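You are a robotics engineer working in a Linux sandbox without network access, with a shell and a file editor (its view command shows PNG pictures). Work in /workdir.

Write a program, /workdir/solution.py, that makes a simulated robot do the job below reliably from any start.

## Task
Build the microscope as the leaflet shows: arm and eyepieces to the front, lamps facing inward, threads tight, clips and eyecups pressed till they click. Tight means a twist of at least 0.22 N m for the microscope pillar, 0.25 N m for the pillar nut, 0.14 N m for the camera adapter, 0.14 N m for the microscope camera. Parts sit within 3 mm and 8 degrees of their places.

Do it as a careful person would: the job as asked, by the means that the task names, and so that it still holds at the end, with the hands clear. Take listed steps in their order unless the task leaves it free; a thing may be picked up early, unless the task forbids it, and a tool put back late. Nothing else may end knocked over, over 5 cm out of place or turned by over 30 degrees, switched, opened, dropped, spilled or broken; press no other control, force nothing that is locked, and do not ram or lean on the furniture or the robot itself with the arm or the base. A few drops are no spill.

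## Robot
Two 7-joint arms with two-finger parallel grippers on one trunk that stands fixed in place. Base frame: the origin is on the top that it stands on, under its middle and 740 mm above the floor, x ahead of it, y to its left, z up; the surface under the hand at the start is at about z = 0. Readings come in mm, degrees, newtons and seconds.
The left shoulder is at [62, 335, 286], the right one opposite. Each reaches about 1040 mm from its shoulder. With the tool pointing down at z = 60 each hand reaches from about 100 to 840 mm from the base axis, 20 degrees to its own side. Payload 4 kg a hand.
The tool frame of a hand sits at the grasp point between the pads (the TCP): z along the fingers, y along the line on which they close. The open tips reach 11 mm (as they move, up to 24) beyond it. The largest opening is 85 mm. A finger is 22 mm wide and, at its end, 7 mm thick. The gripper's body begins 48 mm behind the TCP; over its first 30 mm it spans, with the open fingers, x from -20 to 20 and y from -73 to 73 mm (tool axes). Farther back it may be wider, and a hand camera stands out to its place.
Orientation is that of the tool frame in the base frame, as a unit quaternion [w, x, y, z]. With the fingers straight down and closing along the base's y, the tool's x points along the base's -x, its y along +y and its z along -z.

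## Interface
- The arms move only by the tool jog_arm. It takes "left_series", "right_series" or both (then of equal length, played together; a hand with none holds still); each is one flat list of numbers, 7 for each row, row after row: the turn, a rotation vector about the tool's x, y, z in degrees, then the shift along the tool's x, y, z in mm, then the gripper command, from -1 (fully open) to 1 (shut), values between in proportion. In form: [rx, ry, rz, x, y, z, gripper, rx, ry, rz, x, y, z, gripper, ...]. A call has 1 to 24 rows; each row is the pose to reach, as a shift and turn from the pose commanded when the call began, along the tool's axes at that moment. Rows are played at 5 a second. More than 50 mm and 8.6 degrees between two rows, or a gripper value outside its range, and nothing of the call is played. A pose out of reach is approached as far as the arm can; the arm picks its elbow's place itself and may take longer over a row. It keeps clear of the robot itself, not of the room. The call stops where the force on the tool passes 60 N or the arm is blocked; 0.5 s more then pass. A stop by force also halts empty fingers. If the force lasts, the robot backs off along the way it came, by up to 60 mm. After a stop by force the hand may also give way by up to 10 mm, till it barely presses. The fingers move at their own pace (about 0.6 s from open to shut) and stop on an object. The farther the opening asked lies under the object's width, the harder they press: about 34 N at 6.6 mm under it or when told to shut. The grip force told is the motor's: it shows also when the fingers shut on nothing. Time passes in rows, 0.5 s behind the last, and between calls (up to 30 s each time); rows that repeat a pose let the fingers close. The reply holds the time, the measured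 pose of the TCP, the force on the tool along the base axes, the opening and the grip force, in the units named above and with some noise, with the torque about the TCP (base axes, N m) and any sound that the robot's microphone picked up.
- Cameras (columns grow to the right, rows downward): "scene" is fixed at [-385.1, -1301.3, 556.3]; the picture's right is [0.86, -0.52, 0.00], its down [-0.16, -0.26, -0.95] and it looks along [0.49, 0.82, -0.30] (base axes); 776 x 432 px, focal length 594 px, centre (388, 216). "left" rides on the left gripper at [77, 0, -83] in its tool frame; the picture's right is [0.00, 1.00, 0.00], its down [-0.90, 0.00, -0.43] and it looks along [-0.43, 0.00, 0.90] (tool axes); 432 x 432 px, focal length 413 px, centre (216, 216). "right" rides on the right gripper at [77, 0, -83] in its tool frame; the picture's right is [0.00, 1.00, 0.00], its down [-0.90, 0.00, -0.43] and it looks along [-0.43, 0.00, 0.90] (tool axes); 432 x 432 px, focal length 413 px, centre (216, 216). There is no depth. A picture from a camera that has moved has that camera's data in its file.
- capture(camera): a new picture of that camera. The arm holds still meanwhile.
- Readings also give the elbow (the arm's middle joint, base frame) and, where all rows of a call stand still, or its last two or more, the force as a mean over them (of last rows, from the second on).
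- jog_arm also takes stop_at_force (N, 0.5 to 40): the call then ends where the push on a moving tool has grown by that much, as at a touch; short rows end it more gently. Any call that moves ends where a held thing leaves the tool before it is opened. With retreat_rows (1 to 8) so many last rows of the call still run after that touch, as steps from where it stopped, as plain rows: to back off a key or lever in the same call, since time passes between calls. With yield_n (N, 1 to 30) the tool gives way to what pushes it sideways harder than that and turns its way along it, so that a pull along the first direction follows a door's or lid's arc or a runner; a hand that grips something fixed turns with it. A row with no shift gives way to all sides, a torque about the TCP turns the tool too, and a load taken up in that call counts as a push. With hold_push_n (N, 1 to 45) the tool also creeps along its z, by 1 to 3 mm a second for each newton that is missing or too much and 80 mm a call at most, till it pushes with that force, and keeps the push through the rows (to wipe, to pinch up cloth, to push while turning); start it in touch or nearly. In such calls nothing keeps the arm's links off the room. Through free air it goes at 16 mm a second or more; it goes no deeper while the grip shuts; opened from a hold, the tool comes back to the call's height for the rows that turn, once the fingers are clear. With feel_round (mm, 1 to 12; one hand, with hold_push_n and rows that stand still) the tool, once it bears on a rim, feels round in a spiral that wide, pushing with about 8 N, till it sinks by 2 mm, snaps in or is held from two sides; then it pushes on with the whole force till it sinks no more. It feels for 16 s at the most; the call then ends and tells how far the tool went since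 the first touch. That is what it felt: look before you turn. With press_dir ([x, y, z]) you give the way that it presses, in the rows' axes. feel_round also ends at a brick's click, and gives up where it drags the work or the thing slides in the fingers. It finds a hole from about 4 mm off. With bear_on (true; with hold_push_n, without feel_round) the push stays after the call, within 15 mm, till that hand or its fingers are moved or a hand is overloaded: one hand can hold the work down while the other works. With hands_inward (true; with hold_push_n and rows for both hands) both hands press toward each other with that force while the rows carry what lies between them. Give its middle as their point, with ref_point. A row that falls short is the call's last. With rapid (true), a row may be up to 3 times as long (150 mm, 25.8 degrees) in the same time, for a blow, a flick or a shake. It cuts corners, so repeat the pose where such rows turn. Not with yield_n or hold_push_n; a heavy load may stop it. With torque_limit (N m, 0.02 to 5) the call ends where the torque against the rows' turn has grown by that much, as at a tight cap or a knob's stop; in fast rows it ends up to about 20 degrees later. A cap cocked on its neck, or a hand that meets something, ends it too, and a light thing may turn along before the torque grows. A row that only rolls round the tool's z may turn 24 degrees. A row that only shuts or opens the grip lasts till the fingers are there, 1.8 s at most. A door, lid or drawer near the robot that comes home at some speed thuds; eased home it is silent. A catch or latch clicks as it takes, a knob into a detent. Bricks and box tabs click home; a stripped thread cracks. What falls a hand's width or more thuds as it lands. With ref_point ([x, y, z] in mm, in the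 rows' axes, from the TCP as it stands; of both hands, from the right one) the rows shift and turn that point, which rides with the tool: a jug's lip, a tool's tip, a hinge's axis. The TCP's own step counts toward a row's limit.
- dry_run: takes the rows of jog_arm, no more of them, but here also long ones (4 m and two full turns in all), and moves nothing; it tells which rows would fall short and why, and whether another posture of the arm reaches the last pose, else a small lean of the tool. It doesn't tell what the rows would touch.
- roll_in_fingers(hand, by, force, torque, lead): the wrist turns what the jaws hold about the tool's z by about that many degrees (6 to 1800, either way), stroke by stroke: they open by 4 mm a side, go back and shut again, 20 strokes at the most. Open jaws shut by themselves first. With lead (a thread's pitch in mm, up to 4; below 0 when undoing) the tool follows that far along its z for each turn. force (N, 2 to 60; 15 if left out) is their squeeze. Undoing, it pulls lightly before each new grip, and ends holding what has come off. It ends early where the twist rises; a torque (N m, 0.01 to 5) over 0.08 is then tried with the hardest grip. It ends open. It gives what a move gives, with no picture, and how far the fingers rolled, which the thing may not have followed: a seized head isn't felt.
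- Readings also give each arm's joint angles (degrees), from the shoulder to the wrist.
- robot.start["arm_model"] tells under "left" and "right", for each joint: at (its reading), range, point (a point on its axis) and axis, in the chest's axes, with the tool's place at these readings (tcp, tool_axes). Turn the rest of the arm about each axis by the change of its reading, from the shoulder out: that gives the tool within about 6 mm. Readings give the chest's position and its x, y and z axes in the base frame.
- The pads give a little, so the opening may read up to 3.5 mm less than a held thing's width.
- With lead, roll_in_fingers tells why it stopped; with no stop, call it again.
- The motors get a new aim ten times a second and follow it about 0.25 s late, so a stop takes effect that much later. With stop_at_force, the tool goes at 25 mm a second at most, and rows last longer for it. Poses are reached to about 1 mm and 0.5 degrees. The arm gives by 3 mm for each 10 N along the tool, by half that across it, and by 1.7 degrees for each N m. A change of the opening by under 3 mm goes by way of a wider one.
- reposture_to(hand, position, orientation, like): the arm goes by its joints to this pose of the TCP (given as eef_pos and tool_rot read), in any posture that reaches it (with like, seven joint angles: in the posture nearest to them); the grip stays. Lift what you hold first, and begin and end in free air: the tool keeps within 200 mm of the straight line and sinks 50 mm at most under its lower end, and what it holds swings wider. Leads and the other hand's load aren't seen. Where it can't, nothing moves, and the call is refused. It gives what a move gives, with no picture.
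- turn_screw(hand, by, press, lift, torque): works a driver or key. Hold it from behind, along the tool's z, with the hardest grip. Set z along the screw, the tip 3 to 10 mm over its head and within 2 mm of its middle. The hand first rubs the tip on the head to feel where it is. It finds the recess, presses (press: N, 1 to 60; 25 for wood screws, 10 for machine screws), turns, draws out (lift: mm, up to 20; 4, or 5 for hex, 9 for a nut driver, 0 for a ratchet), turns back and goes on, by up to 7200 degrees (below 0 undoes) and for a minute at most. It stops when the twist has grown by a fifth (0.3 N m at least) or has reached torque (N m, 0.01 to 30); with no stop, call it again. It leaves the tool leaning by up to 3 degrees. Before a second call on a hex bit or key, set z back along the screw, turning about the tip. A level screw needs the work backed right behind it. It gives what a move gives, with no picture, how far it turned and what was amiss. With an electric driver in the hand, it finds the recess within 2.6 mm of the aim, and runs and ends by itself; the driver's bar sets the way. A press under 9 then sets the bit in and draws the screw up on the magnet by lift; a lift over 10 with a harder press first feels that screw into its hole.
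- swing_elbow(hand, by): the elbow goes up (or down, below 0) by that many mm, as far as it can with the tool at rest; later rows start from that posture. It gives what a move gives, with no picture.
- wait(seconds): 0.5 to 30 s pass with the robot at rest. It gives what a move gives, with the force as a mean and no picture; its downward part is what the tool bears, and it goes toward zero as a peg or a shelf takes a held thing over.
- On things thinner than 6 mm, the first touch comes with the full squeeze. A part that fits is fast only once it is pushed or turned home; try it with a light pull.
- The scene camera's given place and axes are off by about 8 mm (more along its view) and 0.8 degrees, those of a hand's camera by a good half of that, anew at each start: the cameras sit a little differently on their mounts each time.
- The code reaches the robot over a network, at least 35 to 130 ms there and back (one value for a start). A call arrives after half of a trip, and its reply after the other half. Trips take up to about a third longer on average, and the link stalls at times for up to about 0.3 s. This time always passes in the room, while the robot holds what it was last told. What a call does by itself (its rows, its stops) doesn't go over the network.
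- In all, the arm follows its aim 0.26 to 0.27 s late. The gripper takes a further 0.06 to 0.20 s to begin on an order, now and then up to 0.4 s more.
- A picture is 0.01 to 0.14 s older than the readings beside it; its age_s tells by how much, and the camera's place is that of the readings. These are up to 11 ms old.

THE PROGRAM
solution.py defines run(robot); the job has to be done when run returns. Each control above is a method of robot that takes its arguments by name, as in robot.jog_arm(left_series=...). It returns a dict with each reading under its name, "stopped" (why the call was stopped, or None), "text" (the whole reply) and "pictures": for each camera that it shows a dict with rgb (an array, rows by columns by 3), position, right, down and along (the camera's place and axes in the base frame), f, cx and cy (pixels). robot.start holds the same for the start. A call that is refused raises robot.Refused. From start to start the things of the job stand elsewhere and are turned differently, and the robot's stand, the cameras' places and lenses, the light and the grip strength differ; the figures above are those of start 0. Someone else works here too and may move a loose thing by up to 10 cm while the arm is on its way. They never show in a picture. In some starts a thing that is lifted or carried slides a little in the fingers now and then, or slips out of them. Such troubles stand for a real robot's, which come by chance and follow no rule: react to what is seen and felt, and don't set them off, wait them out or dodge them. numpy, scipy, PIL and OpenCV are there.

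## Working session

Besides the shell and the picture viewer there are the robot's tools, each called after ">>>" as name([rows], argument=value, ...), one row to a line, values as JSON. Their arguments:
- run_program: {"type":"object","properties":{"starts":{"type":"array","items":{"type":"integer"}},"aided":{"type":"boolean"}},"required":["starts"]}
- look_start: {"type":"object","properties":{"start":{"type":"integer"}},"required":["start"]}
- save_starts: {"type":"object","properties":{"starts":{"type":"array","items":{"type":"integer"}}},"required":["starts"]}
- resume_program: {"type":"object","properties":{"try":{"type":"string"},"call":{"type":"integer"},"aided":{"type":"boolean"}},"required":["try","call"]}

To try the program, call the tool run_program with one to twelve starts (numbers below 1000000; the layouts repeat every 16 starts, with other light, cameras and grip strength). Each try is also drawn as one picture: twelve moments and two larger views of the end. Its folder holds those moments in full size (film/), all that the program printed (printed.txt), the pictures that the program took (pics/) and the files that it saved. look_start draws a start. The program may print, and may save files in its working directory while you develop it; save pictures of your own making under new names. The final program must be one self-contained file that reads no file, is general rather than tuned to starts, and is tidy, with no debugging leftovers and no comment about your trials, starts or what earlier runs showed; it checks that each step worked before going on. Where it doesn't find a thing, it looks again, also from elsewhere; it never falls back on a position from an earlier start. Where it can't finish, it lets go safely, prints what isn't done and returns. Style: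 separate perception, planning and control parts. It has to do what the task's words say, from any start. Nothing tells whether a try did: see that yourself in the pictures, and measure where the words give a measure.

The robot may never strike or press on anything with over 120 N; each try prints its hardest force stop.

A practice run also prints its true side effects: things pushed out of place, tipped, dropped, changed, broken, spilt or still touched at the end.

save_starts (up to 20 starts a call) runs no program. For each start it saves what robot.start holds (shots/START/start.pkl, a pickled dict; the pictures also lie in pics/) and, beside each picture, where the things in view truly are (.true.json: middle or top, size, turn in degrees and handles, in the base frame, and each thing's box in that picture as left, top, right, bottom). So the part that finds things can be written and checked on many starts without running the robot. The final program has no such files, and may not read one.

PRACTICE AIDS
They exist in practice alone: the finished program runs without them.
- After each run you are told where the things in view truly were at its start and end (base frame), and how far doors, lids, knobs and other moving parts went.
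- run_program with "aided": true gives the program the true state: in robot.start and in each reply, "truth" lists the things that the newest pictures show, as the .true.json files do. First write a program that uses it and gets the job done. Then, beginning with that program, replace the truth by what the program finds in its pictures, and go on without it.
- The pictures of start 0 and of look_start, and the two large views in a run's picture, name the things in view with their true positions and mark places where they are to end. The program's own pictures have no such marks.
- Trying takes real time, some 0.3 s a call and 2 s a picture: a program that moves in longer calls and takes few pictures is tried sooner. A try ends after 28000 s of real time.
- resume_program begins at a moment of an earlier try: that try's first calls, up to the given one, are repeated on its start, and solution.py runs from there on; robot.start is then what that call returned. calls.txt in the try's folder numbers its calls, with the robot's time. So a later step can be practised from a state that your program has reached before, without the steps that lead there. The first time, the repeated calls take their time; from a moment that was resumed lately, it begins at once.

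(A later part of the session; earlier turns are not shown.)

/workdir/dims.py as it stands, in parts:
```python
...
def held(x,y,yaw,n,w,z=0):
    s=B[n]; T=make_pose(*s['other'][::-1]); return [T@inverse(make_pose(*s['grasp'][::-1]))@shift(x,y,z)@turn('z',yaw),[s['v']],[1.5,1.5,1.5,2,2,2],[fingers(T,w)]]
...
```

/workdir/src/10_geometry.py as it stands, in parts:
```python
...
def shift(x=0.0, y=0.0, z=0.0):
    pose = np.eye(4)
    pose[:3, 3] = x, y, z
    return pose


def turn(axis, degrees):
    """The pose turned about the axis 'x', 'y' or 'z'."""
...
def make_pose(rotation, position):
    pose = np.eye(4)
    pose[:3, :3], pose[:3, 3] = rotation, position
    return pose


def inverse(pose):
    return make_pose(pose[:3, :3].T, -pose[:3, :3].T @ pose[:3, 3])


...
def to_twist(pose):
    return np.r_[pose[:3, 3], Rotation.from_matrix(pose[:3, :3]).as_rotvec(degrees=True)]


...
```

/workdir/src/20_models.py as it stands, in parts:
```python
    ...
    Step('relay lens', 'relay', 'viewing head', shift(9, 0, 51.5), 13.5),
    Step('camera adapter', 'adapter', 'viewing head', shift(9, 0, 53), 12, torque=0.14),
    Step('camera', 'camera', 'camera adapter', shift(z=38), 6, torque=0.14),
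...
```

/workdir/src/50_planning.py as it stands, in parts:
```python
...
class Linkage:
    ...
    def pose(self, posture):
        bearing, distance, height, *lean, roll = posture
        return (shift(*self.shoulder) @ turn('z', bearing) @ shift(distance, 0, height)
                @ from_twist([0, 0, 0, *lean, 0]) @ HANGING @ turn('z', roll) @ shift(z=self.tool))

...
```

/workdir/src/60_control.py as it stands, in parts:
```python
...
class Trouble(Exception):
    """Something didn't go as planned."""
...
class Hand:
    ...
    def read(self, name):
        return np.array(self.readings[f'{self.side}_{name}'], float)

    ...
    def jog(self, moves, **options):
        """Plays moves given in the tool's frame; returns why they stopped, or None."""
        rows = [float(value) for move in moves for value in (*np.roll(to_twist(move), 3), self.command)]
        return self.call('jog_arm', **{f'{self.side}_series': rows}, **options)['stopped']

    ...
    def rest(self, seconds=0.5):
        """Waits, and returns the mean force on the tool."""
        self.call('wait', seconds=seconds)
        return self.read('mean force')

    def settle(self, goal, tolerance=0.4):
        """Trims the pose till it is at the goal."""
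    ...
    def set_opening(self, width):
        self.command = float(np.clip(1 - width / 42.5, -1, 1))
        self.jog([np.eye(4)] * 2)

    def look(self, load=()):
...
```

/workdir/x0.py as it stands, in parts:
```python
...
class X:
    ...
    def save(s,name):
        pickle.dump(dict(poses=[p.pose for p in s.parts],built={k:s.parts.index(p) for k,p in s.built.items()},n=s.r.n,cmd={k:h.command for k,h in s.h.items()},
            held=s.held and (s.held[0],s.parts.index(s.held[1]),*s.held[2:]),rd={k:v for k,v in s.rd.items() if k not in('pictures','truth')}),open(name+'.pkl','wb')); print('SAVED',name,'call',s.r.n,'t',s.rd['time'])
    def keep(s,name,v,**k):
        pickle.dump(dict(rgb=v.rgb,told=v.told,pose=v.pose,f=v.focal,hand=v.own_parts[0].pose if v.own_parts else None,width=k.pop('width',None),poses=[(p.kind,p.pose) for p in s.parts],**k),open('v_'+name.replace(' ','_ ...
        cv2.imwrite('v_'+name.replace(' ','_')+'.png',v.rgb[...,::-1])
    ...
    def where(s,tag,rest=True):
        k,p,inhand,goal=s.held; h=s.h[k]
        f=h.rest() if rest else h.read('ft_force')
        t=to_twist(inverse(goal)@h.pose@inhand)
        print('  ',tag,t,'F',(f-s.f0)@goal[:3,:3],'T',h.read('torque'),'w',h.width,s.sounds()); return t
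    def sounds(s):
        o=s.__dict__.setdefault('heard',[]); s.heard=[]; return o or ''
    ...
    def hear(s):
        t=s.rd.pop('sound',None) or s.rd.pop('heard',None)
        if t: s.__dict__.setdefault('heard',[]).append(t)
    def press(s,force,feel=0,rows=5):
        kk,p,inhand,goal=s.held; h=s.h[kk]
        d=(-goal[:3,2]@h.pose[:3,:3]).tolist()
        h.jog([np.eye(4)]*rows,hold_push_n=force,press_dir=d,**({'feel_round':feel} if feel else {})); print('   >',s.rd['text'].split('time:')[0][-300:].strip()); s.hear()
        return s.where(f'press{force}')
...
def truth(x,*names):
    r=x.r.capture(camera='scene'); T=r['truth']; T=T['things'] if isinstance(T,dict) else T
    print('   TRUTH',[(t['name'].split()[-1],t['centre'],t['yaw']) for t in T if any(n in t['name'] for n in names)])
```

```bash
cd /workdir && cat src/60_control.py x0.py x1.py lib.py mk.sh cal.py
```

```text
# ======================================================================
# Control
# ======================================================================

class Trouble(Exception):
    """Something didn't go as planned."""


def paced(poses, stride, swing):
    """Poses along a path, one for each row, that start and end gently."""
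    costs = [max(distance / stride, angle / swing) for distance, angle in map(gap, poses, poses[1:])]
    marks = np.r_[0, np.cumsum(costs)] + 1e-9 * np.arange(len(poses))
    count = int(np.ceil(marks[-1] + (1.2 if marks[-1] > 1 else 0)))
    paces = np.minimum(np.minimum(np.arange(count), np.arange(count)[::-1]) * 0.6 + 0.4, 1)
    places = np.interp(np.cumsum(paces) / paces.sum() * marks[-1], marks, np.arange(len(poses)))
    return [between(poses[i], poses[i + 1], place - i) for place in places for i in [min(int(place), len(poses) - 2)]]


class Hand:
    """An arm with its gripper and its camera."""

    def __init__(self, robot, readings, side):
        self.robot, self.readings, self.side = robot, readings, side
        self.linkage = Linkage(robot.start, side)
        self.command = -1.0
        self.mount_error = np.eye(4)

    def read(self, name):
        return np.array(self.readings[f'{self.side}_{name}'], float)

    @property
    def pose(self):
        return make_pose(Rotation.from_quat(np.roll(self.read('tool_rot'), -1)).as_matrix(), self.read('eef_pos'))

    @property
    def width(self):
        return float(self.read('width'))

    def call(self, control, **arguments):
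        reply = getattr(self.robot, control)(**arguments)
        self.readings.update(reply)
        return reply

    def jog(self, moves, **options):
        """Plays moves given in the tool's frame; returns why they stopped, or None."""
        rows = [float(value) for move in moves for value in (*np.roll(to_twist(move), 3), self.command)]
        return self.call('jog_arm', **{f'{self.side}_series': rows}, **options)['stopped']

    def follow(self, poses, stride=46.0, swing=8.0, **options):
        rows, origin = paced(poses, stride, swing), poses[0]
        for first in range(0, len(rows), 21):
            chunk = rows[first:first + 21]
            stopped = self.jog([inverse(origin) @ pose for pose in chunk], **options)
            if stopped:
                return stopped
            origin = chunk[-1]
        return None

    def glide(self, goal, stride=46.0, **options):
        return self.follow([self.pose, goal], stride, **options)

    def slide(self, vector, stride=46.0, **options):
        """Moves by a vector given in the base frame."""
        return self.glide(shift(*vector) @ self.pose, stride, **options)

    def rest(self, seconds=0.5):
        """Waits, and returns the mean force on the tool."""
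        self.call('wait', seconds=seconds)
        return self.read('mean force')

    def settle(self, goal, tolerance=0.4):
        """Trims the pose till it is at the goal."""
        self.rest()
        for _ in range(4):
            distance, angle = gap(self.pose, goal)
            if distance < tolerance and angle < 0.3:
                break
            self.glide(goal)

    def set_opening(self, width):
        self.command = float(np.clip(1 - width / 42.5, -1, 1))
        self.jog([np.eye(4)] * 2)

    def look(self, load=()):
        for _ in range(4):
            before = self.pose
            self.rest()
            if gap(before, self.pose)[0] < 0.5:
                break
        picture = self.robot.capture(camera=self.side)['pictures'][self.side]
        fingers = Body(Mesh([block(*box, DARK) for box in finger_boxes(self.width)]), self.pose)
        return View(picture, self.mount_error, [fingers, *load])

    def reposture(self, goal):
        rotation = np.roll(Rotation.from_matrix(goal[:3, :3]).as_quat(), 1)
        self.call('reposture_to', hand=self.side, position=goal[:3, 3].tolist(), orientation=rotation.tolist(),
                  like=(self.linkage.joints(goal) * self.linkage.signs).tolist())

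import pickle,os,time
np.set_printoptions(precision=2,suppress=True,linewidth=160)
@dataclass(eq=False)
class Part(Body):
    kind:str
class Count:
    def __init__(s,r): s.r=r; s.n=0; s.start=r.start; s.Refused=r.Refused
    def __getattr__(s,k):
        f=getattr(s.r,k)
        def g(**a):
            s.n+=1; return f(**a)
        return g
def mk(k,x,y,yaw=0,z=0): return Part(MESHES[k],shift(x,y,z)@turn('z',yaw),k)
def draw(body,v,others=(),size=340):
    o=Outline(body,v,others)
    if not len(o.index): return np.zeros((size,size,3),np.uint8)
    c=(o.pixels.min(0)+o.pixels.max(0))/2; r=np.ptp(o.pixels,axis=0).max()/2+12; k=size/2/r
    im=cv2.warpAffine(v.rgb[...,::-1].copy(),np.array([[k,0,size/2-k*c[0]],[0,k,size/2-k*c[1]]]),(size,size),flags=cv2.INTER_CUBIC)
    im=(255*(im/255)**.75).astype(np.uint8)
    pl,f=o.nearest(np.zeros(len(o.index)),1.0)
    for p,ff in zip((o.pixels-c)*k+size/2,f): cv2.circle(im,(int(p[0]*16),int(p[1]*16)),12,(0,255,0) if ff>.3 else (0,0,255),-1,cv2.LINE_AA,4)
    return im
class X:
    def __init__(s,robot,state=None):
        s.r=Count(robot); s.rd=dict(robot.start); s.h={k:Hand(s.r,s.rd,k) for k in('left','right')}
        s.h['left'].mount_error=from_twist([-3.25,-4.2,1.48,.03,-.44,-.15]); s.h['right'].mount_error=from_twist([-.77,-1.06,11.56,.19,-.01,-.15])
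        s.pl=Planner({k:h.linkage for k,h in s.h.items()})
        s.parts=[mk('base',341,-9,1),mk('disc',265,267,0,12),mk('clip',279,197,-5,7),mk('clip',275,155,-5,7),mk('lamp',435,278,-92,3),mk('lamp',505,276,-92,3),mk('pillar',631,204),mk('sleeve',484,-243),mk('arm',447,151),mk('collar',340,253),mk('nut',174,237),mk('zoom',148,75),mk('head',326,-189,187),mk('relay',42,-217),mk('adapter',326,-341),mk('camera',411,-361,-109),mk('eyepiece',145,-172),mk('eyepiece',245,-193),mk('eyecup',229,-307)]
        for p in s.parts[4:6]: p.pose=p.pose@turn('y',3)
        s.built={'base':s.parts[0]}; s.held=None; s.views={}
        if state:
            d=pickle.load(open(state,'rb'))
            if len(d['poses'])>len(s.parts): s.parts.append(mk('eyecup',0,0))
            for p,q in zip(s.parts,d['poses']): p.pose=q
            s.built={k:s.parts[i] for k,i in d['built'].items()}; s.r.n=d['n']
            for k in s.h: s.h[k].command=d['cmd'][k]
            s.held=d['held'] and (d['held'][0],s.parts[d['held'][1]],*d['held'][2:])
            s.rd.update(d['rd']); s.rd.update(robot.start)
    def save(s,name):
        pickle.dump(dict(poses=[p.pose for p in s.parts],built={k:s.parts.index(p) for k,p in s.built.items()},n=s.r.n,cmd={k:h.command for k,h in s.h.items()},
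            held=s.held and (s.held[0],s.parts.index(s.held[1]),*s.held[2:]),rd={k:v for k,v in s.rd.items() if k not in('pictures','truth')}),open(name+'.pkl','wb')); print('SAVED',name,'call',s.r.n,'t',s.rd['time'])
    def keep(s,name,v,**k):
        pickle.dump(dict(rgb=v.rgb,told=v.told,pose=v.pose,f=v.focal,hand=v.own_parts[0].pose if v.own_parts else None,width=k.pop('width',None),poses=[(p.kind,p.pose) for p in s.parts],**k),open('v_'+name.replace(' ','_')+'.pkl','wb'))
        cv2.imwrite('v_'+name.replace(' ','_')+'.png',v.rgb[...,::-1])
    def room(s,skip=None):
        cl=[apply(q.pose,q.mesh.cloud) for q in s.parts if q is not skip]
        for h in s.h.values(): cl.append(apply(shift(*h.linkage.shoulder[:2]),Mesh([lathe([(48,0,WHITE),(48,165)])]).cloud))
        return Room(cl)
    def parkpose(s,k): return s.h[k].linkage.pose([35,330,400,0,0,0] if k=='left' else [-80,400,380,0,0,0])
    def travel(s,k,goal,skip=None):
        o='left' if k=='right' else 'right'
        if gap(s.h[o].pose,s.parkpose(o))[0]>20 and gap(goal,s.parkpose(k))[0]>1: s.travel(o,s.parkpose(o))
        h=s.h[k]; boxes=hand_boxes(h.width)
        if s.held and s.held[0]==k: skip=s.held[1]; boxes=np.vstack([boxes,load_box(skip.mesh,s.held[2])])
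        path=s.pl.route(k,s.room(skip),h.pose,goal,boxes)
        if path is None: raise Trouble('no route')
        st=h.follow(path)
        if abs(h.read('joint angles')[2])>25: h.call('swing_elbow',hand=k,by=300)
        d=gap(h.pose,goal)
        if st or d[0]>8:
            print('travel',k,st,np.array(d),h.read('joint angles').round(),(h.linkage.joints(goal)*h.linkage.signs).round(),[l for l in s.rd['text'].split('\n') if not l.startswith(('left_','right_','chest','time'))],h.read('elbow'),s.h[o].read('elbow'))
            raise Trouble('short')
    def begin(s):
        for k in ('right','left'): s.h[k].reposture(s.parkpose(k))
    def pick(s,step,tilts=None,sides=('left','right')):
        p=[p for p in s.parts if p.kind==step.kind and p not in s.built.values()][0]
        goal=s.built[step.onto].pose@step.seat; room=s.room(p)
        tr=s.pl.transfer(p,room,goal,step.depth,tilts or ([0] if step.torque else [0,15,-15,25,-25,35,-35,45,-45]),sides)
        h=s.h[tr.side]; print('==',step.name,tr.side,'cost',round(tr.cost,2),'tilt',round(angle_between(tr.grasp[:3,2],-UP)))
        h.command=-1.; s.travel(tr.side,p.pose@tr.grasp@shift(z=-STAND_OFF))
        v=h.look(); others=[q for q in s.parts if q is not p]
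        sym=SYMMETRY[p.kind]>0
        f=fit_pose(p,[v],[5,5,0,0,0,4*sym] if p.kind!='lamp' else [3,3,0,1,1,2],[q for q in others if np.linalg.norm(q.pose[:3,3]-p.pose[:3,3])<200])
        print('  fit',to_twist(f.pose@inverse(p.pose))[3:],f.pose[:3,3]-p.pose[:3,3],round(f.support,2)); p.pose=f.pose; s.keep(step.name+'_pre',v,width=85,fit=f.pose,kind=p.kind)
        if f.support<.35: raise Trouble('lost')
        tool=p.pose@tr.grasp; h.command=1-opening_for(p.kind)/42.5
        top=max(apply(inverse(tr.grasp),p.mesh.cloud)[:,2].min(),-40)
        back=24-top+4
        h.glide(tool@shift(z=-back)); h.settle(tool@shift(z=-back),.8)
        st=h.glide(tool,12,stop_at_force=6); h.settle(tool)
        print('  at',st,to_twist(inverse(tool)@h.pose)); h.set_opening(0); f0=h.rest()
        inhand=inverse(h.pose)@p.pose
        print('  grip',h.width,h.read('finger_force'),f0,'off',(inverse(tool)@h.pose)[:3,3])
        h.slide([0,0,40],25); v=h.look(); print('  weight',h.read('mean force'),h.read('torque'),h.width)
        f=fit_pose(Body(p.mesh,h.pose@inhand),[v],[1,1,1,1,1,1*sym],pivot=h.pose@inhand@shift(z=GRIPS[p.kind].floor+8))
        print('  inhand',to_twist(inverse(h.pose@inhand)@f.pose),round(f.support,2)); s.keep(step.name+'_held',v,width=h.width,fit=f.pose,kind=p.kind,inhand=inhand)
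        # centre along the closing axis
        c=apply(inhand,[GRIPS[p.kind].centre,0,GRIPS[p.kind].floor+8]); inhand=shift(y=-c[1])@inhand
        s.held=(tr.side,p,inhand,tr.goal)
    def hover(s,step,gap_=12):
        k,p,inhand,goal=s.held; h=s.h[k]
        T=goal@shift(z=step.depth+gap_)@inverse(inhand)
        s.travel(k,goal@shift(z=step.depth+45)@inverse(inhand)); v=h.look()
        f=fit_pose(Body(p.mesh,h.pose@inhand),[v],[1,1,1,1,1,1*(SYMMETRY[p.kind]>0)],pivot=h.pose@inhand@shift(z=GRIPS[p.kind].floor+8))
        print('  hover inhand',to_twist(inverse(h.pose@inhand)@f.pose),round(f.support,2),h.width); s.keep(step.name+'_hover',v,width=h.width,fit=f.pose,kind=p.kind,inhand=inhand)
        h.glide(T); h.settle(T); s.f0=h.rest(); s.where('hover')
    def where(s,tag,rest=True):
        k,p,inhand,goal=s.held; h=s.h[k]
        f=h.rest() if rest else h.read('ft_force')
        t=to_twist(inverse(goal)@h.pose@inhand)
        print('  ',tag,t,'F',(f-s.f0)@goal[:3,:3],'T',h.read('torque'),'w',h.width,s.sounds()); return t
    def sounds(s):
        o=s.__dict__.setdefault('heard',[]); s.heard=[]; return o or ''
    def down(s,d,force,stride=6,**k):
        kk,p,inhand,goal=s.held; h=s.h[kk]
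        st=h.slide(-goal[:3,2]*d,stride,stop_at_force=force,**k); s.hear(); return s.where(f'down{force} {bool(st)}')
    def hear(s):
        t=s.rd.pop('sound',None) or s.rd.pop('heard',None)
        if t: s.__dict__.setdefault('heard',[]).append(t)
    def press(s,force,feel=0,rows=5):
        kk,p,inhand,goal=s.held; h=s.h[kk]
        d=(-goal[:3,2]@h.pose[:3,:3]).tolist()
        h.jog([np.eye(4)]*rows,hold_push_n=force,press_dir=d,**({'feel_round':feel} if feel else {})); print('   >',s.rd['text'].split('time:')[0][-300:].strip()); s.hear()
        return s.where(f'press{force}')
    def release(s,step):
        k,p,inhand,goal=s.held; h=s.h[k]
        p.pose=goal; h.set_opening(opening_for(p.kind,4)); s.held=None; s.built[step.name]=p
        h.glide(h.pose@shift(z=-STAND_OFF),30); v=h.look()
        f=fit_pose(p,[v],[1,1,1,0,0,1*(SYMMETRY[p.kind]>0)],[q for q in s.built.values() if q is not p],pivot=p.pose)
        print('  after',to_twist(inverse(p.pose)@f.pose),round(f.support,2)); s.keep(step.name+'_after',v,width=h.width,kind=p.kind,fit=f.pose)
    def base(s):
        b=s.parts[0]
        for k in ('right','left'):
            vs=[]
            for i,roll in enumerate((-50,50)):
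                l=s.h[k].linkage; az=heading(b.pose[:2,3]-l.shoulder[:2])
                s.travel(k,shift(*b.pose[:2,3],210)@turn('z',az+roll)@HANGING@shift(x=40)); vs.append(s.h[k].look()); s.keep(f'base_{k}{i}',vs[-1],width=85)
                f=fit_pose(b,vs[-1:],[3,3,0,0,0,2]); print('base',k,f.pose[:3,3],round(heading(f.pose[:3,0]),2),round(f.support,2))
            b.pose=fit_pose(b,vs,[3,3,0,0,0,2]).pose
S={s.name:s for s in STEPS}
def roll(x,by,**k):
    kk,p,inhand,goal=x.held; h=x.h[kk]
    r=h.call('roll_in_fingers',hand=kk,by=by,**k); print('   roll',by,k,{a:b for a,b in r.items() if not a.startswith(('left_','right_','chest','text','pictures','left j','right j'))}); x.hear(); return x.where('rolled')
def stroke(x,deg,step=20,push=5,limit=.3,**o):
    kk,p,inhand,goal=x.held; h=x.h[kk]; n=int(np.ceil(abs(deg)/step)); a=h.pose
    st=h.jog([turn('z',deg*(k+1)/n) for k in range(n)],**({'hold_push_n':push} if push else {}),torque_limit=limit,**o); x.hear()
    t=to_twist(inverse(a)@h.pose); print('   stroke',deg,st and st[:40],'dz %.2f turned %.1f'%(t[2],t[5]),'z %.1f'%h.pose[2,3],h.read('ft_force'),h.read('torque'),h.read('joint angles')[[2,6]],x.sounds(),'xy',(h.pose[:2,3]-a[:2,3]))
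    if t[2]>4: raise Trouble('slid')
    return st
def back(x,deg,w):
    kk,p,inhand,goal=x.held; h=x.h[kk]; n=int(np.ceil(abs(deg)/23))
    h.set_opening(w); h.jog([turn('z',-deg*(k+1)/n) for k in range(n)]); h.set_opening(0)
def seat(x,st,force=4,push=6):
    x.down(st.depth+20,force,10 if st.depth>40 else 6)
    for i in range(6):
        t=x.press(push)
        if abs(t[2])<1.5 or abs((x.h[x.held[0]].read('mean force')-x.f0)@x.held[3][:3,2])>.7*push: break
        x.down(max(t[2],0)+5,force+2,10)
    if abs(t[2])>2.5:
        t=x.press(10,feel=4); print(x.rd['text'][-300:]); x.down(t[2]+5,force+2,10); t=x.press(push)
    if t[2]>6: x.save('stuck'); raise Trouble('not in')

def screw(x,st,limit):
    k,p,inhand,goal=x.held; h=x.h[k]; w=85 if p.kind=='camera' else GRIPS[p.kind].width+12; t=x.rd['time']
    j=h.read('joint angles')[6]*(1 if k=='left' else -1); total=0
    first=90-j; 
    if first>10: stroke(x,first,12,push=5,limit=limit); total+=first
    for i in range(20):
        h.set_opening(w); h.jog([turn('z',-12*(q+1)) for q in range(15)]); h.set_opening(0)
        a=h.pose; stop=stroke(x,180,12,push=0,limit=limit); total+=abs(to_twist(inverse(a)@h.pose)[5])
        if stop: break
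    print('  total',total,x.rd['time']-t); x.where('screwed')
def truth(x,*names):
    r=x.r.capture(camera='scene'); T=r['truth']; T=T['things'] if isinstance(T,dict) else T
    print('   TRUTH',[(t['name'].split()[-1],t['centre'],t['yaw']) for t in T if any(n in t['name'] for n in names)])
def run(robot):
    x=X(robot,'/workdir/runs/019_start2/s9.pkl'); h=x.h['right']; x.f0=np.array([0,0,-.5]); x.where('start'); N=('head','adapter','zoom','arm')
    stroke(x,40,12,push=5,limit=.2); z=h.pose[2,3]+1.5
    def re():
        h.set_opening(46); a=h.pose; h.jog([shift(z=(a[2,3]-z)*(q+1)/15)@turn('z',-12*(q+1)) for q in range(15)]); h.set_opening(0); print('      grip F',h.read('ft_force'))
    for o in (dict(push=0,yield_n=1),dict(push=8,yield_n=1),dict(push=8),dict(push=8,yield_n=2),dict(push=8)):
        re()
        try: stroke(x,180,12,limit=.2,**o)
        except robot.Refused as e: print(e); stroke(x,180,12,limit=.2,push=8)
    truth(x,*N); re(); x.press(8); x.save('s9b')
    for i in range(9):
        st=stroke(x,20,3,push=8,limit=.2); truth(x,*N)
        if st: break
    stroke(x,10,3,push=8,limit=.3); truth(x,*N)
    x.press(12); stroke(x,10,3,push=12,limit=.3); truth(x,*N)
    h.set_opening(46); h.set_opening(0); stroke(x,-10,3,push=0,limit=.3); truth(x,*N); stroke(x,10,3,push=0,limit=.3); truth(x,*N)
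import glob,pickle,time,sys
for _f in sorted(glob.glob('/workdir/src/*.py')): exec(compile(open(_f).read(),_f,'exec'))
np.set_printoptions(precision=2,suppress=True,linewidth=160)
def loadv(f,width=None):
    d=pickle.load(open(f,'rb')); T=d['told']
    v=View(dict(rgb=d['rgb'],position=T[:3,3],right=T[:3,0],down=T[:3,1],along=T[:3,2],f=d['f'],cx=d['rgb'].shape[1]/2,cy=d['rgb'].shape[0]/2)); v.pose=d['pose']; v.d=d
    if d.get('hand') is not None and d.get('width') is not None: v.own_parts=[Body(Mesh([block(*b,DARK) for b in finger_boxes(d['width'])]),d['hand'])]
    return v
def draw(body,v,others=(),size=340,pad=12):
    o=Outline(body,v,others)
    if not len(o.index): return np.zeros((size,size,3),np.uint8)
    c=(o.pixels.min(0)+o.pixels.max(0))/2; r=np.ptp(o.pixels,axis=0).max()/2+pad; k=size/2/r
    im=cv2.warpAffine(v.rgb[...,::-1].copy(),np.array([[k,0,size/2-k*c[0]],[0,k,size/2-k*c[1]]]),(size,size),flags=cv2.INTER_CUBIC)
    im=(255*(im/255)**.75).astype(np.uint8)
    pl,f=o.nearest(np.zeros(len(o.index)),1.0)
    for p,ff in zip((o.pixels-c)*k+size/2,f): cv2.circle(im,(int(p[0]*16),int(p[1]*16)),14,(0,255,0) if ff>.3 else (0,0,255),-1,cv2.LINE_AA,4)
    return im
def sheet(ims,out='/workdir/tmp/a.png',cols=5):
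    ims=list(ims)
    while len(ims)%cols: ims.append(ims[0]*0)
    cv2.imwrite(out,np.vstack([np.hstack(ims[i:i+cols]) for i in range(0,len(ims),cols)]))
#!/bin/bash
cat src/*.py "$@" > solution.py
from devlib import *
from scipy.optimize import least_squares
import itertools,time
def fix(p,x):
    R=np.c_[p['right'],p['down'],p['along']]; u,_,v=np.linalg.svd(R); R=u@v
    R2=R@Rot.from_rotvec(np.radians(x[3:6])).as_matrix()
    q=dict(p); q['position']=p['position']+R@x[:3]; q['right'],q['down'],q['along']=R2.T
    if len(x)>6: q['f']=p['f']*(1+x[6]/100); q['k']=x[7]
    return q
def back(p,uv,z=0):
    a=(uv-[p['cx']-.5,p['cy']-.5])/p['f']; a=a*(1+p.get('k',0)*(a**2).sum(1,keepdims=True))
    d=p['along']+a[:,:1]*p['right']+a[:,1:]*p['down']; return (p['position']+d*((z-p['position'][2])/d[:,2:]))[:,:2]
def fwd(p,X):
    return proj(p,X)-.5
def ortho(p,x0,y0,nx,ny,res):
    X,Y=np.meshgrid(x0+res*np.arange(nx),y0+res*np.arange(ny)); uv=fwd(p,np.dstack([X,Y,0*X])).astype(np.float32)
    rgb=p['rgb'].astype(np.float32); g=np.log(rgb.sum(2)+10)
    b=cv2.GaussianBlur(rgb,(0,0),3); wood=((b[...,0]>1.2*b[...,2])&(b[...,0]<1.7*b[...,1])&(b[...,0]>b[...,1]*1.08)).astype(np.uint8)
    w=cv2.remap(g,uv[...,0],uv[...,1],cv2.INTER_CUBIC); m=cv2.remap(wood,uv[...,0],uv[...,1],cv2.INTER_NEAREST)
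    return cv2.GaussianBlur(w,(0,0),1.0)-cv2.GaussianBlur(w,(0,0),4),cv2.erode(m,np.ones((31,31),np.uint8))
def calib(pics,extra=False,verbose=True,res=1.0,x0=None):
    x=np.zeros(6) if x0 is None else np.array(x0)
    for it,win in enumerate((16,4,3)):
        P=[fix(p,x) for p in pics]
        C=np.vstack([back(p,np.array([[0,0],[431,0],[0,431],[431,431.]])) for p in P]); lo=np.maximum(C.min(0),[-50,-1200]);hi=np.minimum(C.max(0),[800,900]); nx,ny=((hi-lo)/res).astype(int)
        O=[ortho(p,*lo,nx,ny,res) for p in P]; M=[]; r=10
        for i,j in itertools.combinations(range(len(P)),2):
            m=O[i][1]&O[j][1]; e=r+win+1; m[:e]=0;m[-e:]=0;m[:,:e]=0;m[:,-e:]=0
            if m.sum()<500: continue
            pts=cv2.goodFeaturesToTrack(O[i][0],60,0.003,12,mask=m,blockSize=7)
            if pts is None: continue
            A=[];B=[]
            for u,v in pts[:,0].astype(int):
                s=cv2.matchTemplate(O[j][0][v-r-win:v+r+win+1,u-r-win:u+r+win+1],O[i][0][v-r:v+r+1,u-r:u+r+1],cv2.TM_CCOEFF_NORMED)
                _,best,_,(a,b)=cv2.minMaxLoc(s)
                if best<0.75 or not(0<a<2*win and 0<b<2*win): continue
                n=s[b-1:b+2,a-1:a+2]; gr=np.array([n[1,2]-n[1,0],n[2,1]-n[0,1]])/2; xy=(n[2,2]+n[0,0]-n[0,2]-n[2,0])/4
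                H=np.array([[n[1,2]+n[1,0]-2*n[1,1],xy],[xy,n[2,1]+n[0,1]-2*n[1,1]]])
                if np.linalg.eigvalsh(-H)[0]<0.02: continue
                A.append([u,v]);B.append(np.array([u+a-win,v+b-win])-np.linalg.solve(H,gr))
            if A:
                w=lambda U:np.c_[lo+res*np.array(U),np.zeros(len(U))]
                M.append((i,j,fwd(P[i],w(A)),fwd(P[j],w(B))))
        def f(x):
            Q=[fix(p,x) for p in pics]
            return np.concatenate([(back(Q[i],a)-back(Q[j],b)).ravel() for i,j,a,b in M])
        s=least_squares(f,x,loss='cauchy',f_scale=1.0 if it==0 else .3); x=s.x
        if verbose: print(it,len(s.fun)//2,x.round(2),np.median(abs(s.fun)).round(3))
    if verbose:
        Q=[fix(p,x) for p in pics]
        print([(i,j,len(a),np.median(back(Q[i],a)-back(Q[j],b),0).round(2).tolist()) for i,j,a,b in M][:12])
    if extra:
        s=least_squares(f,np.r_[x,0,0],loss='cauchy',f_scale=.3); print('extra',s.x.round(3),np.median(abs(s.fun)))
    def g(x):
        Q=[fix(p,x[:6]) for p in pics]
        return np.concatenate([(back(Q[i],a,x[6])-back(Q[j],b,x[6])).ravel() for i,j,a,b in M])
    s=least_squares(g,np.r_[x,0],loss='cauchy',f_scale=.3); print('plane free',s.x.round(2),np.median(abs(s.fun)))
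    n=len(pics)
    def g(y):
        Q=[fix(p,y[:6]) for p in pics]; o=y[6:].reshape(-1,2)
        return np.r_[np.concatenate([(back(Q[i],a)+o[i]-back(Q[j],b)-o[j]).ravel() for i,j,a,b in M]),o.ravel()*.3]
    s=least_squares(g,np.r_[x,np.zeros(2*n)],loss='cauchy',f_scale=.3); print('offsets free',s.x[:6].round(2),np.median(abs(s.fun)),s.x[6:].reshape(-1,2).round(1).tolist())
    return x
if __name__=='__main__':
    import sys
    np.set_printoptions(suppress=True)
    S=pickle.load(open(sys.argv[1]+'/shots.pkl','rb'))
    for h in ('left','right'):
        t=time.time(); calib([s['pic'] for s in S if s['cam']==h and s['name'].startswith('cal')],True); print(time.time()-t)
```

View /workdir/start0/pics/000_scene.png

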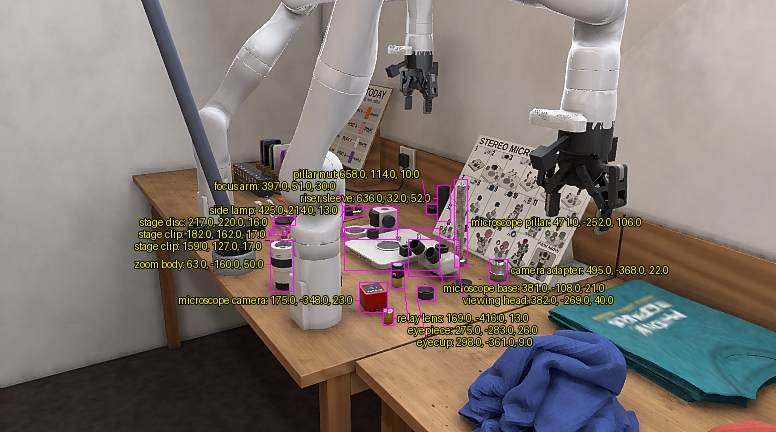

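```bash
cd /workdir && ls runs runs/021_start2 runs/019_start2 runs/007_start* | head -150; tail -40 runs/021_start2/printed.txt; ls tmp
```

```text
runs:
002_start1
003_start1
004_start1
005_start2
006_start2
007_start2
008_start2
009_start2
010_start2
011_start2
012_start2
013_start2
014_start2
015_start2
016_start2
017_start2
018_start2
019_start2
020_start2
021_start2

runs/007_start2:
cal_left0.png
cal_left1.png
cal_left2.png
cal_left3.png
cal_left4.png
cal_left5.png
cal_left6.png
cal_right0.png
cal_right1.png
cal_right2.png
cal_right3.png
cal_right4.png
cal_right5.png
cal_right6.png
calls.txt
film
film.png
pics
printed.txt
solution.py

runs/019_start2:
calls.txt
d_head.pkl
d_relay.pkl
d_zoom.pkl
film
film.png
pics
printed.txt
s10.pkl
s9.pkl
solution.py
v_camera_adapter_after.pkl
v_camera_adapter_after.png
v_camera_adapter_held.pkl
v_camera_adapter_held.png
v_camera_adapter_hover.pkl
v_camera_adapter_hover.png
v_camera_adapter_pre.pkl
v_camera_adapter_pre.png
v_relay_lens_after.pkl
v_relay_lens_after.png
v_relay_lens_held.pkl
v_relay_lens_held.png
v_relay_lens_hover.pkl
v_relay_lens_hover.png
v_relay_lens_pre.pkl
v_relay_lens_pre.png
v_viewing_head_after.pkl
v_viewing_head_after.png
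v_viewing_head_held.pkl
v_viewing_head_held.png
v_viewing_head_hover.pkl
v_viewing_head_hover.png
v_viewing_head_pre.pkl
v_viewing_head_pre.png
v_zoom_body_after.pkl
v_zoom_body_after.png
v_zoom_body_held.pkl
v_zoom_body_held.png
v_zoom_body_hover.pkl
v_zoom_body_hover.png
v_zoom_body_pre.pkl
v_zoom_body_pre.png

runs/021_start2:
calls.txt
film
film.png
pics
printed.txt
s9b.pkl
solution.py
   stroke 180 None dz 1.30 turned 180.0 z 304.2 [-0.3  0.5  5.4] [0.12 0.01 0.01] [-11.5 -81.7]  xy [-0.9 -0.3]
      grip F [ 0.2 -0.4  1.2]
   stroke 180 None dz 0.49 turned -179.9 z 302.5 [ 1.1 -0.4  6.5] [ 0.12 -0.02  0.01] [ -9.8 -81.3]  xy [ 0.7 -0.5]
      grip F [-0.1 -0.1  1.2]
   stroke 180 None dz 0.61 turned 179.7 z 300.6 [-1.1 -0.5  8.4] [0.07 0.01 0.03] [ -8.7 -80.9]  xy [-1.2  0.5]
      grip F [0.1 0.3 0.2]
   stroke 180 None dz 0.80 turned 179.8 z 299.6 [-0.1  0.5  6.5] [ 0.11 -0.05  0.01] [ -7.8 -80.6]  xy [-0.4  0.7]
   TRUTH [('arm', [365.0, -4.0, 170.0], -94.0), ('body', [321.0, -1.0, 158.0], -153.0), ('head', [306.0, 6.0, 237.0], -117.0), ('adapter', [328.0, -5.0, 275.0], -27.0)]
      grip F [1.1 1.  2.2]
   > 
   press8 [ -2.51  -2.3    5.8    0.41   0.29 140.12] F [0.88 0.14 8.84] T [0.1  0.   0.02] w 33.9 
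SAVED s9b call 698 t 1177.4
   stroke 20 None dz 0.10 turned 19.8 z 301.6 [-0.2  2.2  7.4] [ 0.14 -0.06  0.03] [-38.3  69.4]  xy [ 0.  -0.1]
   TRUTH [('arm', [365.0, -5.0, 170.0], -94.0), ('body', [320.0, -1.0, 158.0], -153.0), ('head', [306.0, 6.0, 237.0], -118.0), ('adapter', [328.0, -6.0, 275.0], -47.0)]
   stroke 20 None dz 0.00 turned 19.9 z 301.6 [0.1 0.4 5.9] [ 0.09 -0.04  0.01] [-33.9  50.9]  xy [0.  0.1]
   TRUTH [('arm', [365.0, -5.0, 170.0], -94.0), ('body', [320.0, -1.0, 158.0], -153.0), ('head', [306.0, 6.0, 237.0], -118.0), ('adapter', [328.0, -6.0, 275.0], -67.0)]
   stroke 20 None dz 0.10 turned 20.1 z 301.5 [ 0.3 -0.1  8.3] [ 0.08 -0.04  0.03] [-29.7  32.4]  xy [0. 0.]
   TRUTH [('arm', [365.0, -4.0, 170.0], -94.0), ('body', [320.0, -1.0, 158.0], -153.0), ('head', [306.0, 6.0, 237.0], -118.0), ('adapter', [328.0, -6.0, 275.0], -87.0)]
   stroke 20 None dz 0.10 turned 20.1 z 301.4 [-0.2  0.9  7.9] [-0.03  0.04 -0.01] [-25.7  13.9]  xy [ 0.  -0.2]
   TRUTH [('arm', [365.0, -5.0, 170.0], -94.0), ('body', [320.0, -1.0, 158.0], -153.0), ('head', [306.0, 6.0, 237.0], -118.0), ('adapter', [328.0, -6.0, 275.0], -107.0)]
   stroke 20 None dz 0.10 turned 20.2 z 301.3 [-1.  -0.5  6.9] [0.06 0.05 0.05] [-21.8  -5.1]  xy [0.1 0.2]
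   TRUTH [('arm', [365.0, -5.0, 170.0], -94.0), ('body', [320.0, -1.0, 158.0], -153.0), ('head', [306.0, 6.0, 237.0], -118.0), ('adapter', [328.0, -6.0, 275.0], -128.0)]
   stroke 20 None dz 0.10 turned 20.1 z 301.2 [0.7 2.1 7.8] [-0.05  0.05  0.03] [-18.  -23.9]  xy [ 0.2 -0.5]
   TRUTH [('arm', [365.0, -5.0, 170.0], -94.0), ('body', [320.0, -1.0, 158.0], -153.0), ('head', [306.0, 6.0, 237.0], -118.0), ('adapter', [328.0, -6.0, 275.0], -148.0)]
   stroke 20 None dz 0.10 turned 19.8 z 301.1 [-0.9 -0.3  7.7] [0.06 0.09 0.05] [-14.4 -42.7]  xy [0.1 0.2]
   TRUTH [('arm', [365.0, -4.0, 170.0], -94.0), ('body', [321.0, -1.0, 158.0], -153.0), ('head', [306.0, 6.0, 237.0], -118.0), ('adapter', [328.0, -6.0, 275.0], -167.0)]
   stroke 20 None dz 0.10 turned 19.6 z 301.0 [-1.4 -1.1  8.7] [-0.01  0.03  0.13] [-10.9 -61.2]  xy [-0.5 -0.3]
   TRUTH [('arm', [365.0, -4.0, 170.0], -94.0), ('body', [321.0, -1.0, 158.0], -154.0), ('head', [308.0, 9.0, 237.0], -128.0), ('adapter', [327.0, -6.0, 275.0], 173.0)]
   stroke 20 None dz 0.00 turned 20.1 z 301.0 [-1.9 -1.8  7.5] [-0.06  0.04  0.18] [ -7.5 -80.1]  xy [-1.4 -1. ]
   TRUTH [('arm', [365.0, -4.0, 170.0], -94.0), ('body', [320.0, -1.0, 158.0], -154.0), ('head', [311.0, 13.0, 237.0], -142.0), ('adapter', [326.0, -7.0, 275.0], 153.0)]
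   stroke 10 None dz -0.09 turned 10.2 z 301.1 [-3.2 -2.6  9.7] [-0.16  0.14  0.18] [ -5.7 -89.7]  xy [-0.5 -0.5]
   TRUTH [('arm', [365.0, -4.0, 170.0], -94.0), ('body', [321.0, -1.0, 158.0], -154.0), ('head', [314.0, 14.0, 238.0], -151.0), ('adapter', [326.0, -7.0, 275.0], 143.0)]
   > 
   press12 [ -5.27  -3.26   5.3    0.1    0.74 -49.93] F [-5.01 -2.7  12.3 ] T [-0.19  0.18  0.12] w 33.9 
   stroke 10 None dz 0.70 turned 9.6 z 300.5 [-3.4 -4.1 11.7] [-0.11  0.16  0.07] [ -4.  -99.2]  xy [0.2 0.3]
   TRUTH [('arm', [365.0, -4.0, 170.0], -94.0), ('body', [321.0, -1.0, 158.0], -154.0), ('head', [315.0, 15.0, 238.0], -154.0), ('adapter', [326.0, -7.0, 275.0], 139.0)]
   stroke -10 None dz 0.07 turned -9.0 z 300.5 [-1.8 -3.7  9.6] [-0.15  0.14 -0.12] [ -5.6 -90.7]  xy [2.  1.3]
   TRUTH [('arm', [365.0, -4.0, 170.0], -94.0), ('body', [321.0, -1.0, 158.0], -153.0), ('head', [313.0, 13.0, 237.0], -144.0), ('adapter', [327.0, -7.0, 275.0], 149.0)]
   stroke 10 None dz 0.00 turned 9.0 z 300.5 [-4.4 -4.3 10.7] [-0.15  0.16  0.23] [ -4.1 -99.3]  xy [-0.7  0.6]
   TRUTH [('arm', [365.0, -4.0, 170.0], -94.0), ('body', [321.0, -1.0, 158.0], -155.0), ('head', [314.0, 15.0, 238.0], -151.0), ('adapter', [327.0, -6.0, 276.0], 142.0)]
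a.png
b.png
leaf0.png
leaf1.png
leaf2.png
scenes0.png
scenes1.png
```

```bash
cd /workdir && python3 - <<'E'
import re
s=open('src/20_models.py').read()
s=s.replace("shift(9, 0, 53), 12, torque=0.14","shift(9, 0, 57), 8, torque=0.14")
open('src/20_models.py','w').write(s)
E
cat > x1.py <<'E'
def rows_to(h,goal,deg,step):
    n=max(int(np.ceil(abs(deg)/step)),1); a=h.pose
    d=(goal[:3,3]-a[:3,3]); d[2]=0; d=d@a[:3,:3]
    return [shift(*d*min((q+1)/3,1))@turn('z',deg*(q+1)/n) for q in range(n)]
def stroke2(x,axis,deg,step,push,limit):
    h=x.h[x.held[0]]; a=h.pose
    st=h.jog(rows_to(h,axis,deg,step),**({'hold_push_n':push} if push else {}),torque_limit=limit); x.hear()
    t=to_twist(inverse(a)@h.pose); print('   stroke',deg,bool(st),'dz %.2f turned %.1f'%(t[2],t[5]),'z %.1f'%h.pose[2,3],h.read('ft_force'),h.read('torque'),h.read('joint angles')[[2,6]],x.sounds(),'xy',(h.pose[:2,3]-axis[:2,3]))
    if t[2]>4: raise Trouble('slid')
    return st,t[5]
def regrip(x,axis,z,w,to=-85):
    h=x.h[x.held[0]]; h.set_opening(w); j=h.read('joint angles')[6]*(1 if h.side=='left' else -1)
    deg=to-j; a=h.pose
    rows=rows_to(h,axis,deg,12); h.jog([shift(z=a[2,3]-z)@r for r in rows]); 
    h.settle(make_pose(h.pose[:3,:3],[*axis[:2,3],z])); h.set_opening(0); print('      grip F',h.read('ft_force'),h.width)
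def run(robot):
    x=X(robot,'/workdir/runs/019_start2/s9.pkl'); h=x.h['right']; x.f0=np.array([0,0,-.5]); x.where('start'); N=('head','adapter','zoom','arm')
    axis=h.pose; truth(x,*N); z=h.pose[2,3]+1.5; tot=0
    st,t=stroke2(x,axis,40,8,10,.1); tot+=t; truth(x,*N)
    for i in range(9):
        regrip(x,axis,z,46); st,t=stroke2(x,axis,168,8,10,.1); tot+=t; truth(x,*N)
        if st: break
    print('total',tot)
    regrip(x,axis,z,46,-30); truth(x,*N); x.press(14)
    st,t=stroke2(x,axis,30,2,14,.2); truth(x,*N)
    for i in range(3): print(h.rest(),h.read('torque'))
    regrip(x,axis,z,46,0); truth(x,*N); x.keep('ad_end',h.look(),width=h.width)
    x.save('s11')
    for i in range(2):
        st,t=stroke2(x,axis,-8,2,0,.12); truth(x,*N)
    x.save('s12')
E
./mk.sh x0.py x1.py
```

```text
(no output)
```

>>> resume_program(try="019_start2", call=670, aided=true)

```text
start 2: the program ran to its end; ended at 1249 s after 102 calls; force stops 0; side effects: wj adapter is still touched; picture: runs/022_start2/film.png
truly, at the start (base frame, mm): microscope base middle [341.0, -9.0, 21.0], turned -89.0 degrees; stage disc middle [265.0, 267.0, 16.0], turned -95.0 degrees; side lamp middle [435.0, 263.0, 45.0], turned -92.0 degrees; side lamp middle [505.0, 261.0, 45.0], turned -92.0 degrees; riser sleeve middle [484.0, -243.0, 52.0], turned 107.0 degrees; focus arm middle [397.0, 151.0, 30.0], turned -90.0 degrees; pillar collar middle [340.0, 253.0, 10.0], turned -94.0 degrees; zoom body middle [148.0, 75.0, 50.0], turned -118.0 degrees; viewing head middle [342.0, -187.0, 40.0], turned 97.0 degrees; eyepiece middle [145.0, -172.0, 26.0], turned -83.0 degrees; eyepiece middle [245.0, -193.0, 26.0], turned -76.0 degrees; stage clip middle [261.0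, 199.0, 17.0], turned -95.0 degrees; stage clip middle [257.0, 157.0, 17.0], turned -95.0 degrees; microscope pillar middle [631.0, 204.0, 106.0], turned -118.0 degrees; camera adapter middle [326.0, -341.0, 22.0], turned -179.0 degrees; microscope camera middle [411.0, -361.0, 23.0], turned -109.0 degrees
truly, at the end (base frame, mm): microscope base middle [341.0, -9.0, 21.0], turned -89.0 degrees; stage disc middle [320.0, -10.0, 24.0], turned -138.0 degrees; side lamp middle [320.0, 47.0, 61.0], turned -89.0 degrees; side lamp middle [322.0, -66.0, 61.0], turned 91.0 degrees; riser sleeve middle [415.0, -8.0, 88.0], turned 103.0 degrees; focus arm middle [365.0, -4.0, 170.0], turned -94.0 degrees; pillar collar middle [416.0, -8.0, 210.0], turned -126.0 degrees; zoom body middle [320.0, -2.0, 158.0], turned -155.0 degrees; viewing head middle [304.0, -4.0, 237.0], turned -84.0 degrees; eyepiece middle [145.0, -172.0, 26.0], turned -83.0 degrees; eyepiece middle [245.0, -193.0, 26.0], turned -76.0 degrees; stage clip middle [348.0, 13.0, 31.0], turned -89.0 degrees; stage clip middle [349.0, -31.0, 31.0], turned -90.0 degrees; microscope pillar middle [415.0, -8.0, 126.0], turned -117.0 degrees; pillar nut middle [415.0, -8.0, 230.0], turned -169.0 degrees; camera adapter middle [329.0, -2.0, 275.0], turned -148.0 degrees
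 -0.4] 34.1
   stroke 168 False dz 0.61 turned 167.9 z 305.6 [-2.8  0.4 10. ] [-0.1   0.14  0.02] [ -9.  -82.3]  xy [-0.1  0.6]
   TRUTH [('arm', [365.0, -4.0, 170.0], -94.0), ('body', [320.0, -1.0, 158.0], -152.0), ('head', [305.0, 1.0, 237.0], -97.0), ('adapter', [329.0, -2.0, 276.0], 34.0)]
      grip F [ 1.3 -0.1  1.8] 33.6
   stroke 168 False dz 0.50 turned 167.6 z 306.4 [-1.3 -1.3  9.1] [-0.09  0.12 -0.01] [-10.1 -83.1]  xy [-0.5  0.6]
   TRUTH [('arm', [365.0, -4.0, 170.0], -94.0), ('body', [320.0, -1.0, 158.0], -153.0), ('head', [304.0, 1.0, 237.0], -97.0), ('adapter', [329.0, -2.0, 275.0], -134.0)]
      grip F [0.3 0.4 1. ] 34.1
   stroke 168 True dz 0.20 turned 24.5 z 305.8 [ 0.3 -1.5 -0.3] [ 0.05 -0.03 -0.03] [-36.9  52.4]  xy [ 0.6 -0.3]
   TRUTH [('arm', [365.0, -4.0, 170.0], -94.0), ('body', [320.0, -1.0, 158.0], -156.0), ('head', [305.0, 2.0, 237.0], -100.0), ('adapter', [330.0, -2.0, 275.0], -158.0)]
total 1070.6967083629052
      grip F [ 0.1 -0.9  0.5] 34.1
   TRUTH [('arm', [365.0, -4.0, 170.0], -94.0), ('body', [320.0, -1.0, 158.0], -156.0), ('head', [305.0, 2.0, 237.0], -99.0), ('adapter', [329.0, -2.0, 275.0], -158.0)]
   > 
   press14 [-0.55 -0.11 10.6   0.43 -0.28 79.5 ] F [-1.2  -2.27 13.97] T [-0.05  0.18 -0.03] w 34.1 
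   stroke 30 True dz 0.10 turned 6.7 z 306.4 [ 0.6  0.4 -0.1] [ 0.   -0.02 -0.05] [-30.5  24.9]  xy [-0.1 -0.7]
   TRUTH [('arm', [365.0, -4.0, 170.0], -94.0), ('body', [320.0, -1.0, 158.0], -156.0), ('head', [305.0, 3.0, 237.0], -100.0), ('adapter', [329.0, -2.0, 275.0], -164.0)]
[-0.17 -0.67  0.57] [-0.01 -0.01 -0.02]
[-0.04 -0.74  0.37] [-0.01 -0.02  0.01]
[-0.04 -0.7   0.55] [ 0.    0.01 -0.04]
      grip F [-0.1 -0.4  0.2] 34.1
   TRUTH [('arm', [365.0, -4.0, 170.0], -94.0), ('body', [320.0, -1.0, 158.0], -156.0), ('head', [305.0, 3.0, 237.0], -100.0), ('adapter', [329.0, -2.0, 275.0], -164.0)]
SAVED s11 call 768 t 1244.8
   stroke -8 False dz -0.01 turned -8.0 z 306.6 [-1.5  1.8  1.2] [ 0.03  0.01 -0.02] [-27.    9.2]  xy [-0.3 -0.3]
   TRUTH [('arm', [365.0, -4.0, 170.0], -94.0), ('body', [320.0, -2.0, 158.0], -155.0), ('head', [304.0, -2.0, 237.0], -92.0), ('adapter', [329.0, -3.0, 275.0], -156.0)]
   stroke -8 False dz -0.08 turned -7.9 z 306.7 [-1.3  0.7  0.3] [ 0.02  0.07 -0.04] [-28.6  16.5]  xy [-0.5  0.8]
   TRUTH [('arm', [365.0, -4.0, 170.0], -94.0), ('body', [320.0, -2.0, 158.0], -155.0), ('head', [304.0, -4.0, 237.0], -84.0), ('adapter', [329.0, -2.0, 275.0], -148.0)]
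SAVED s12 call 772 t 1248.4
```

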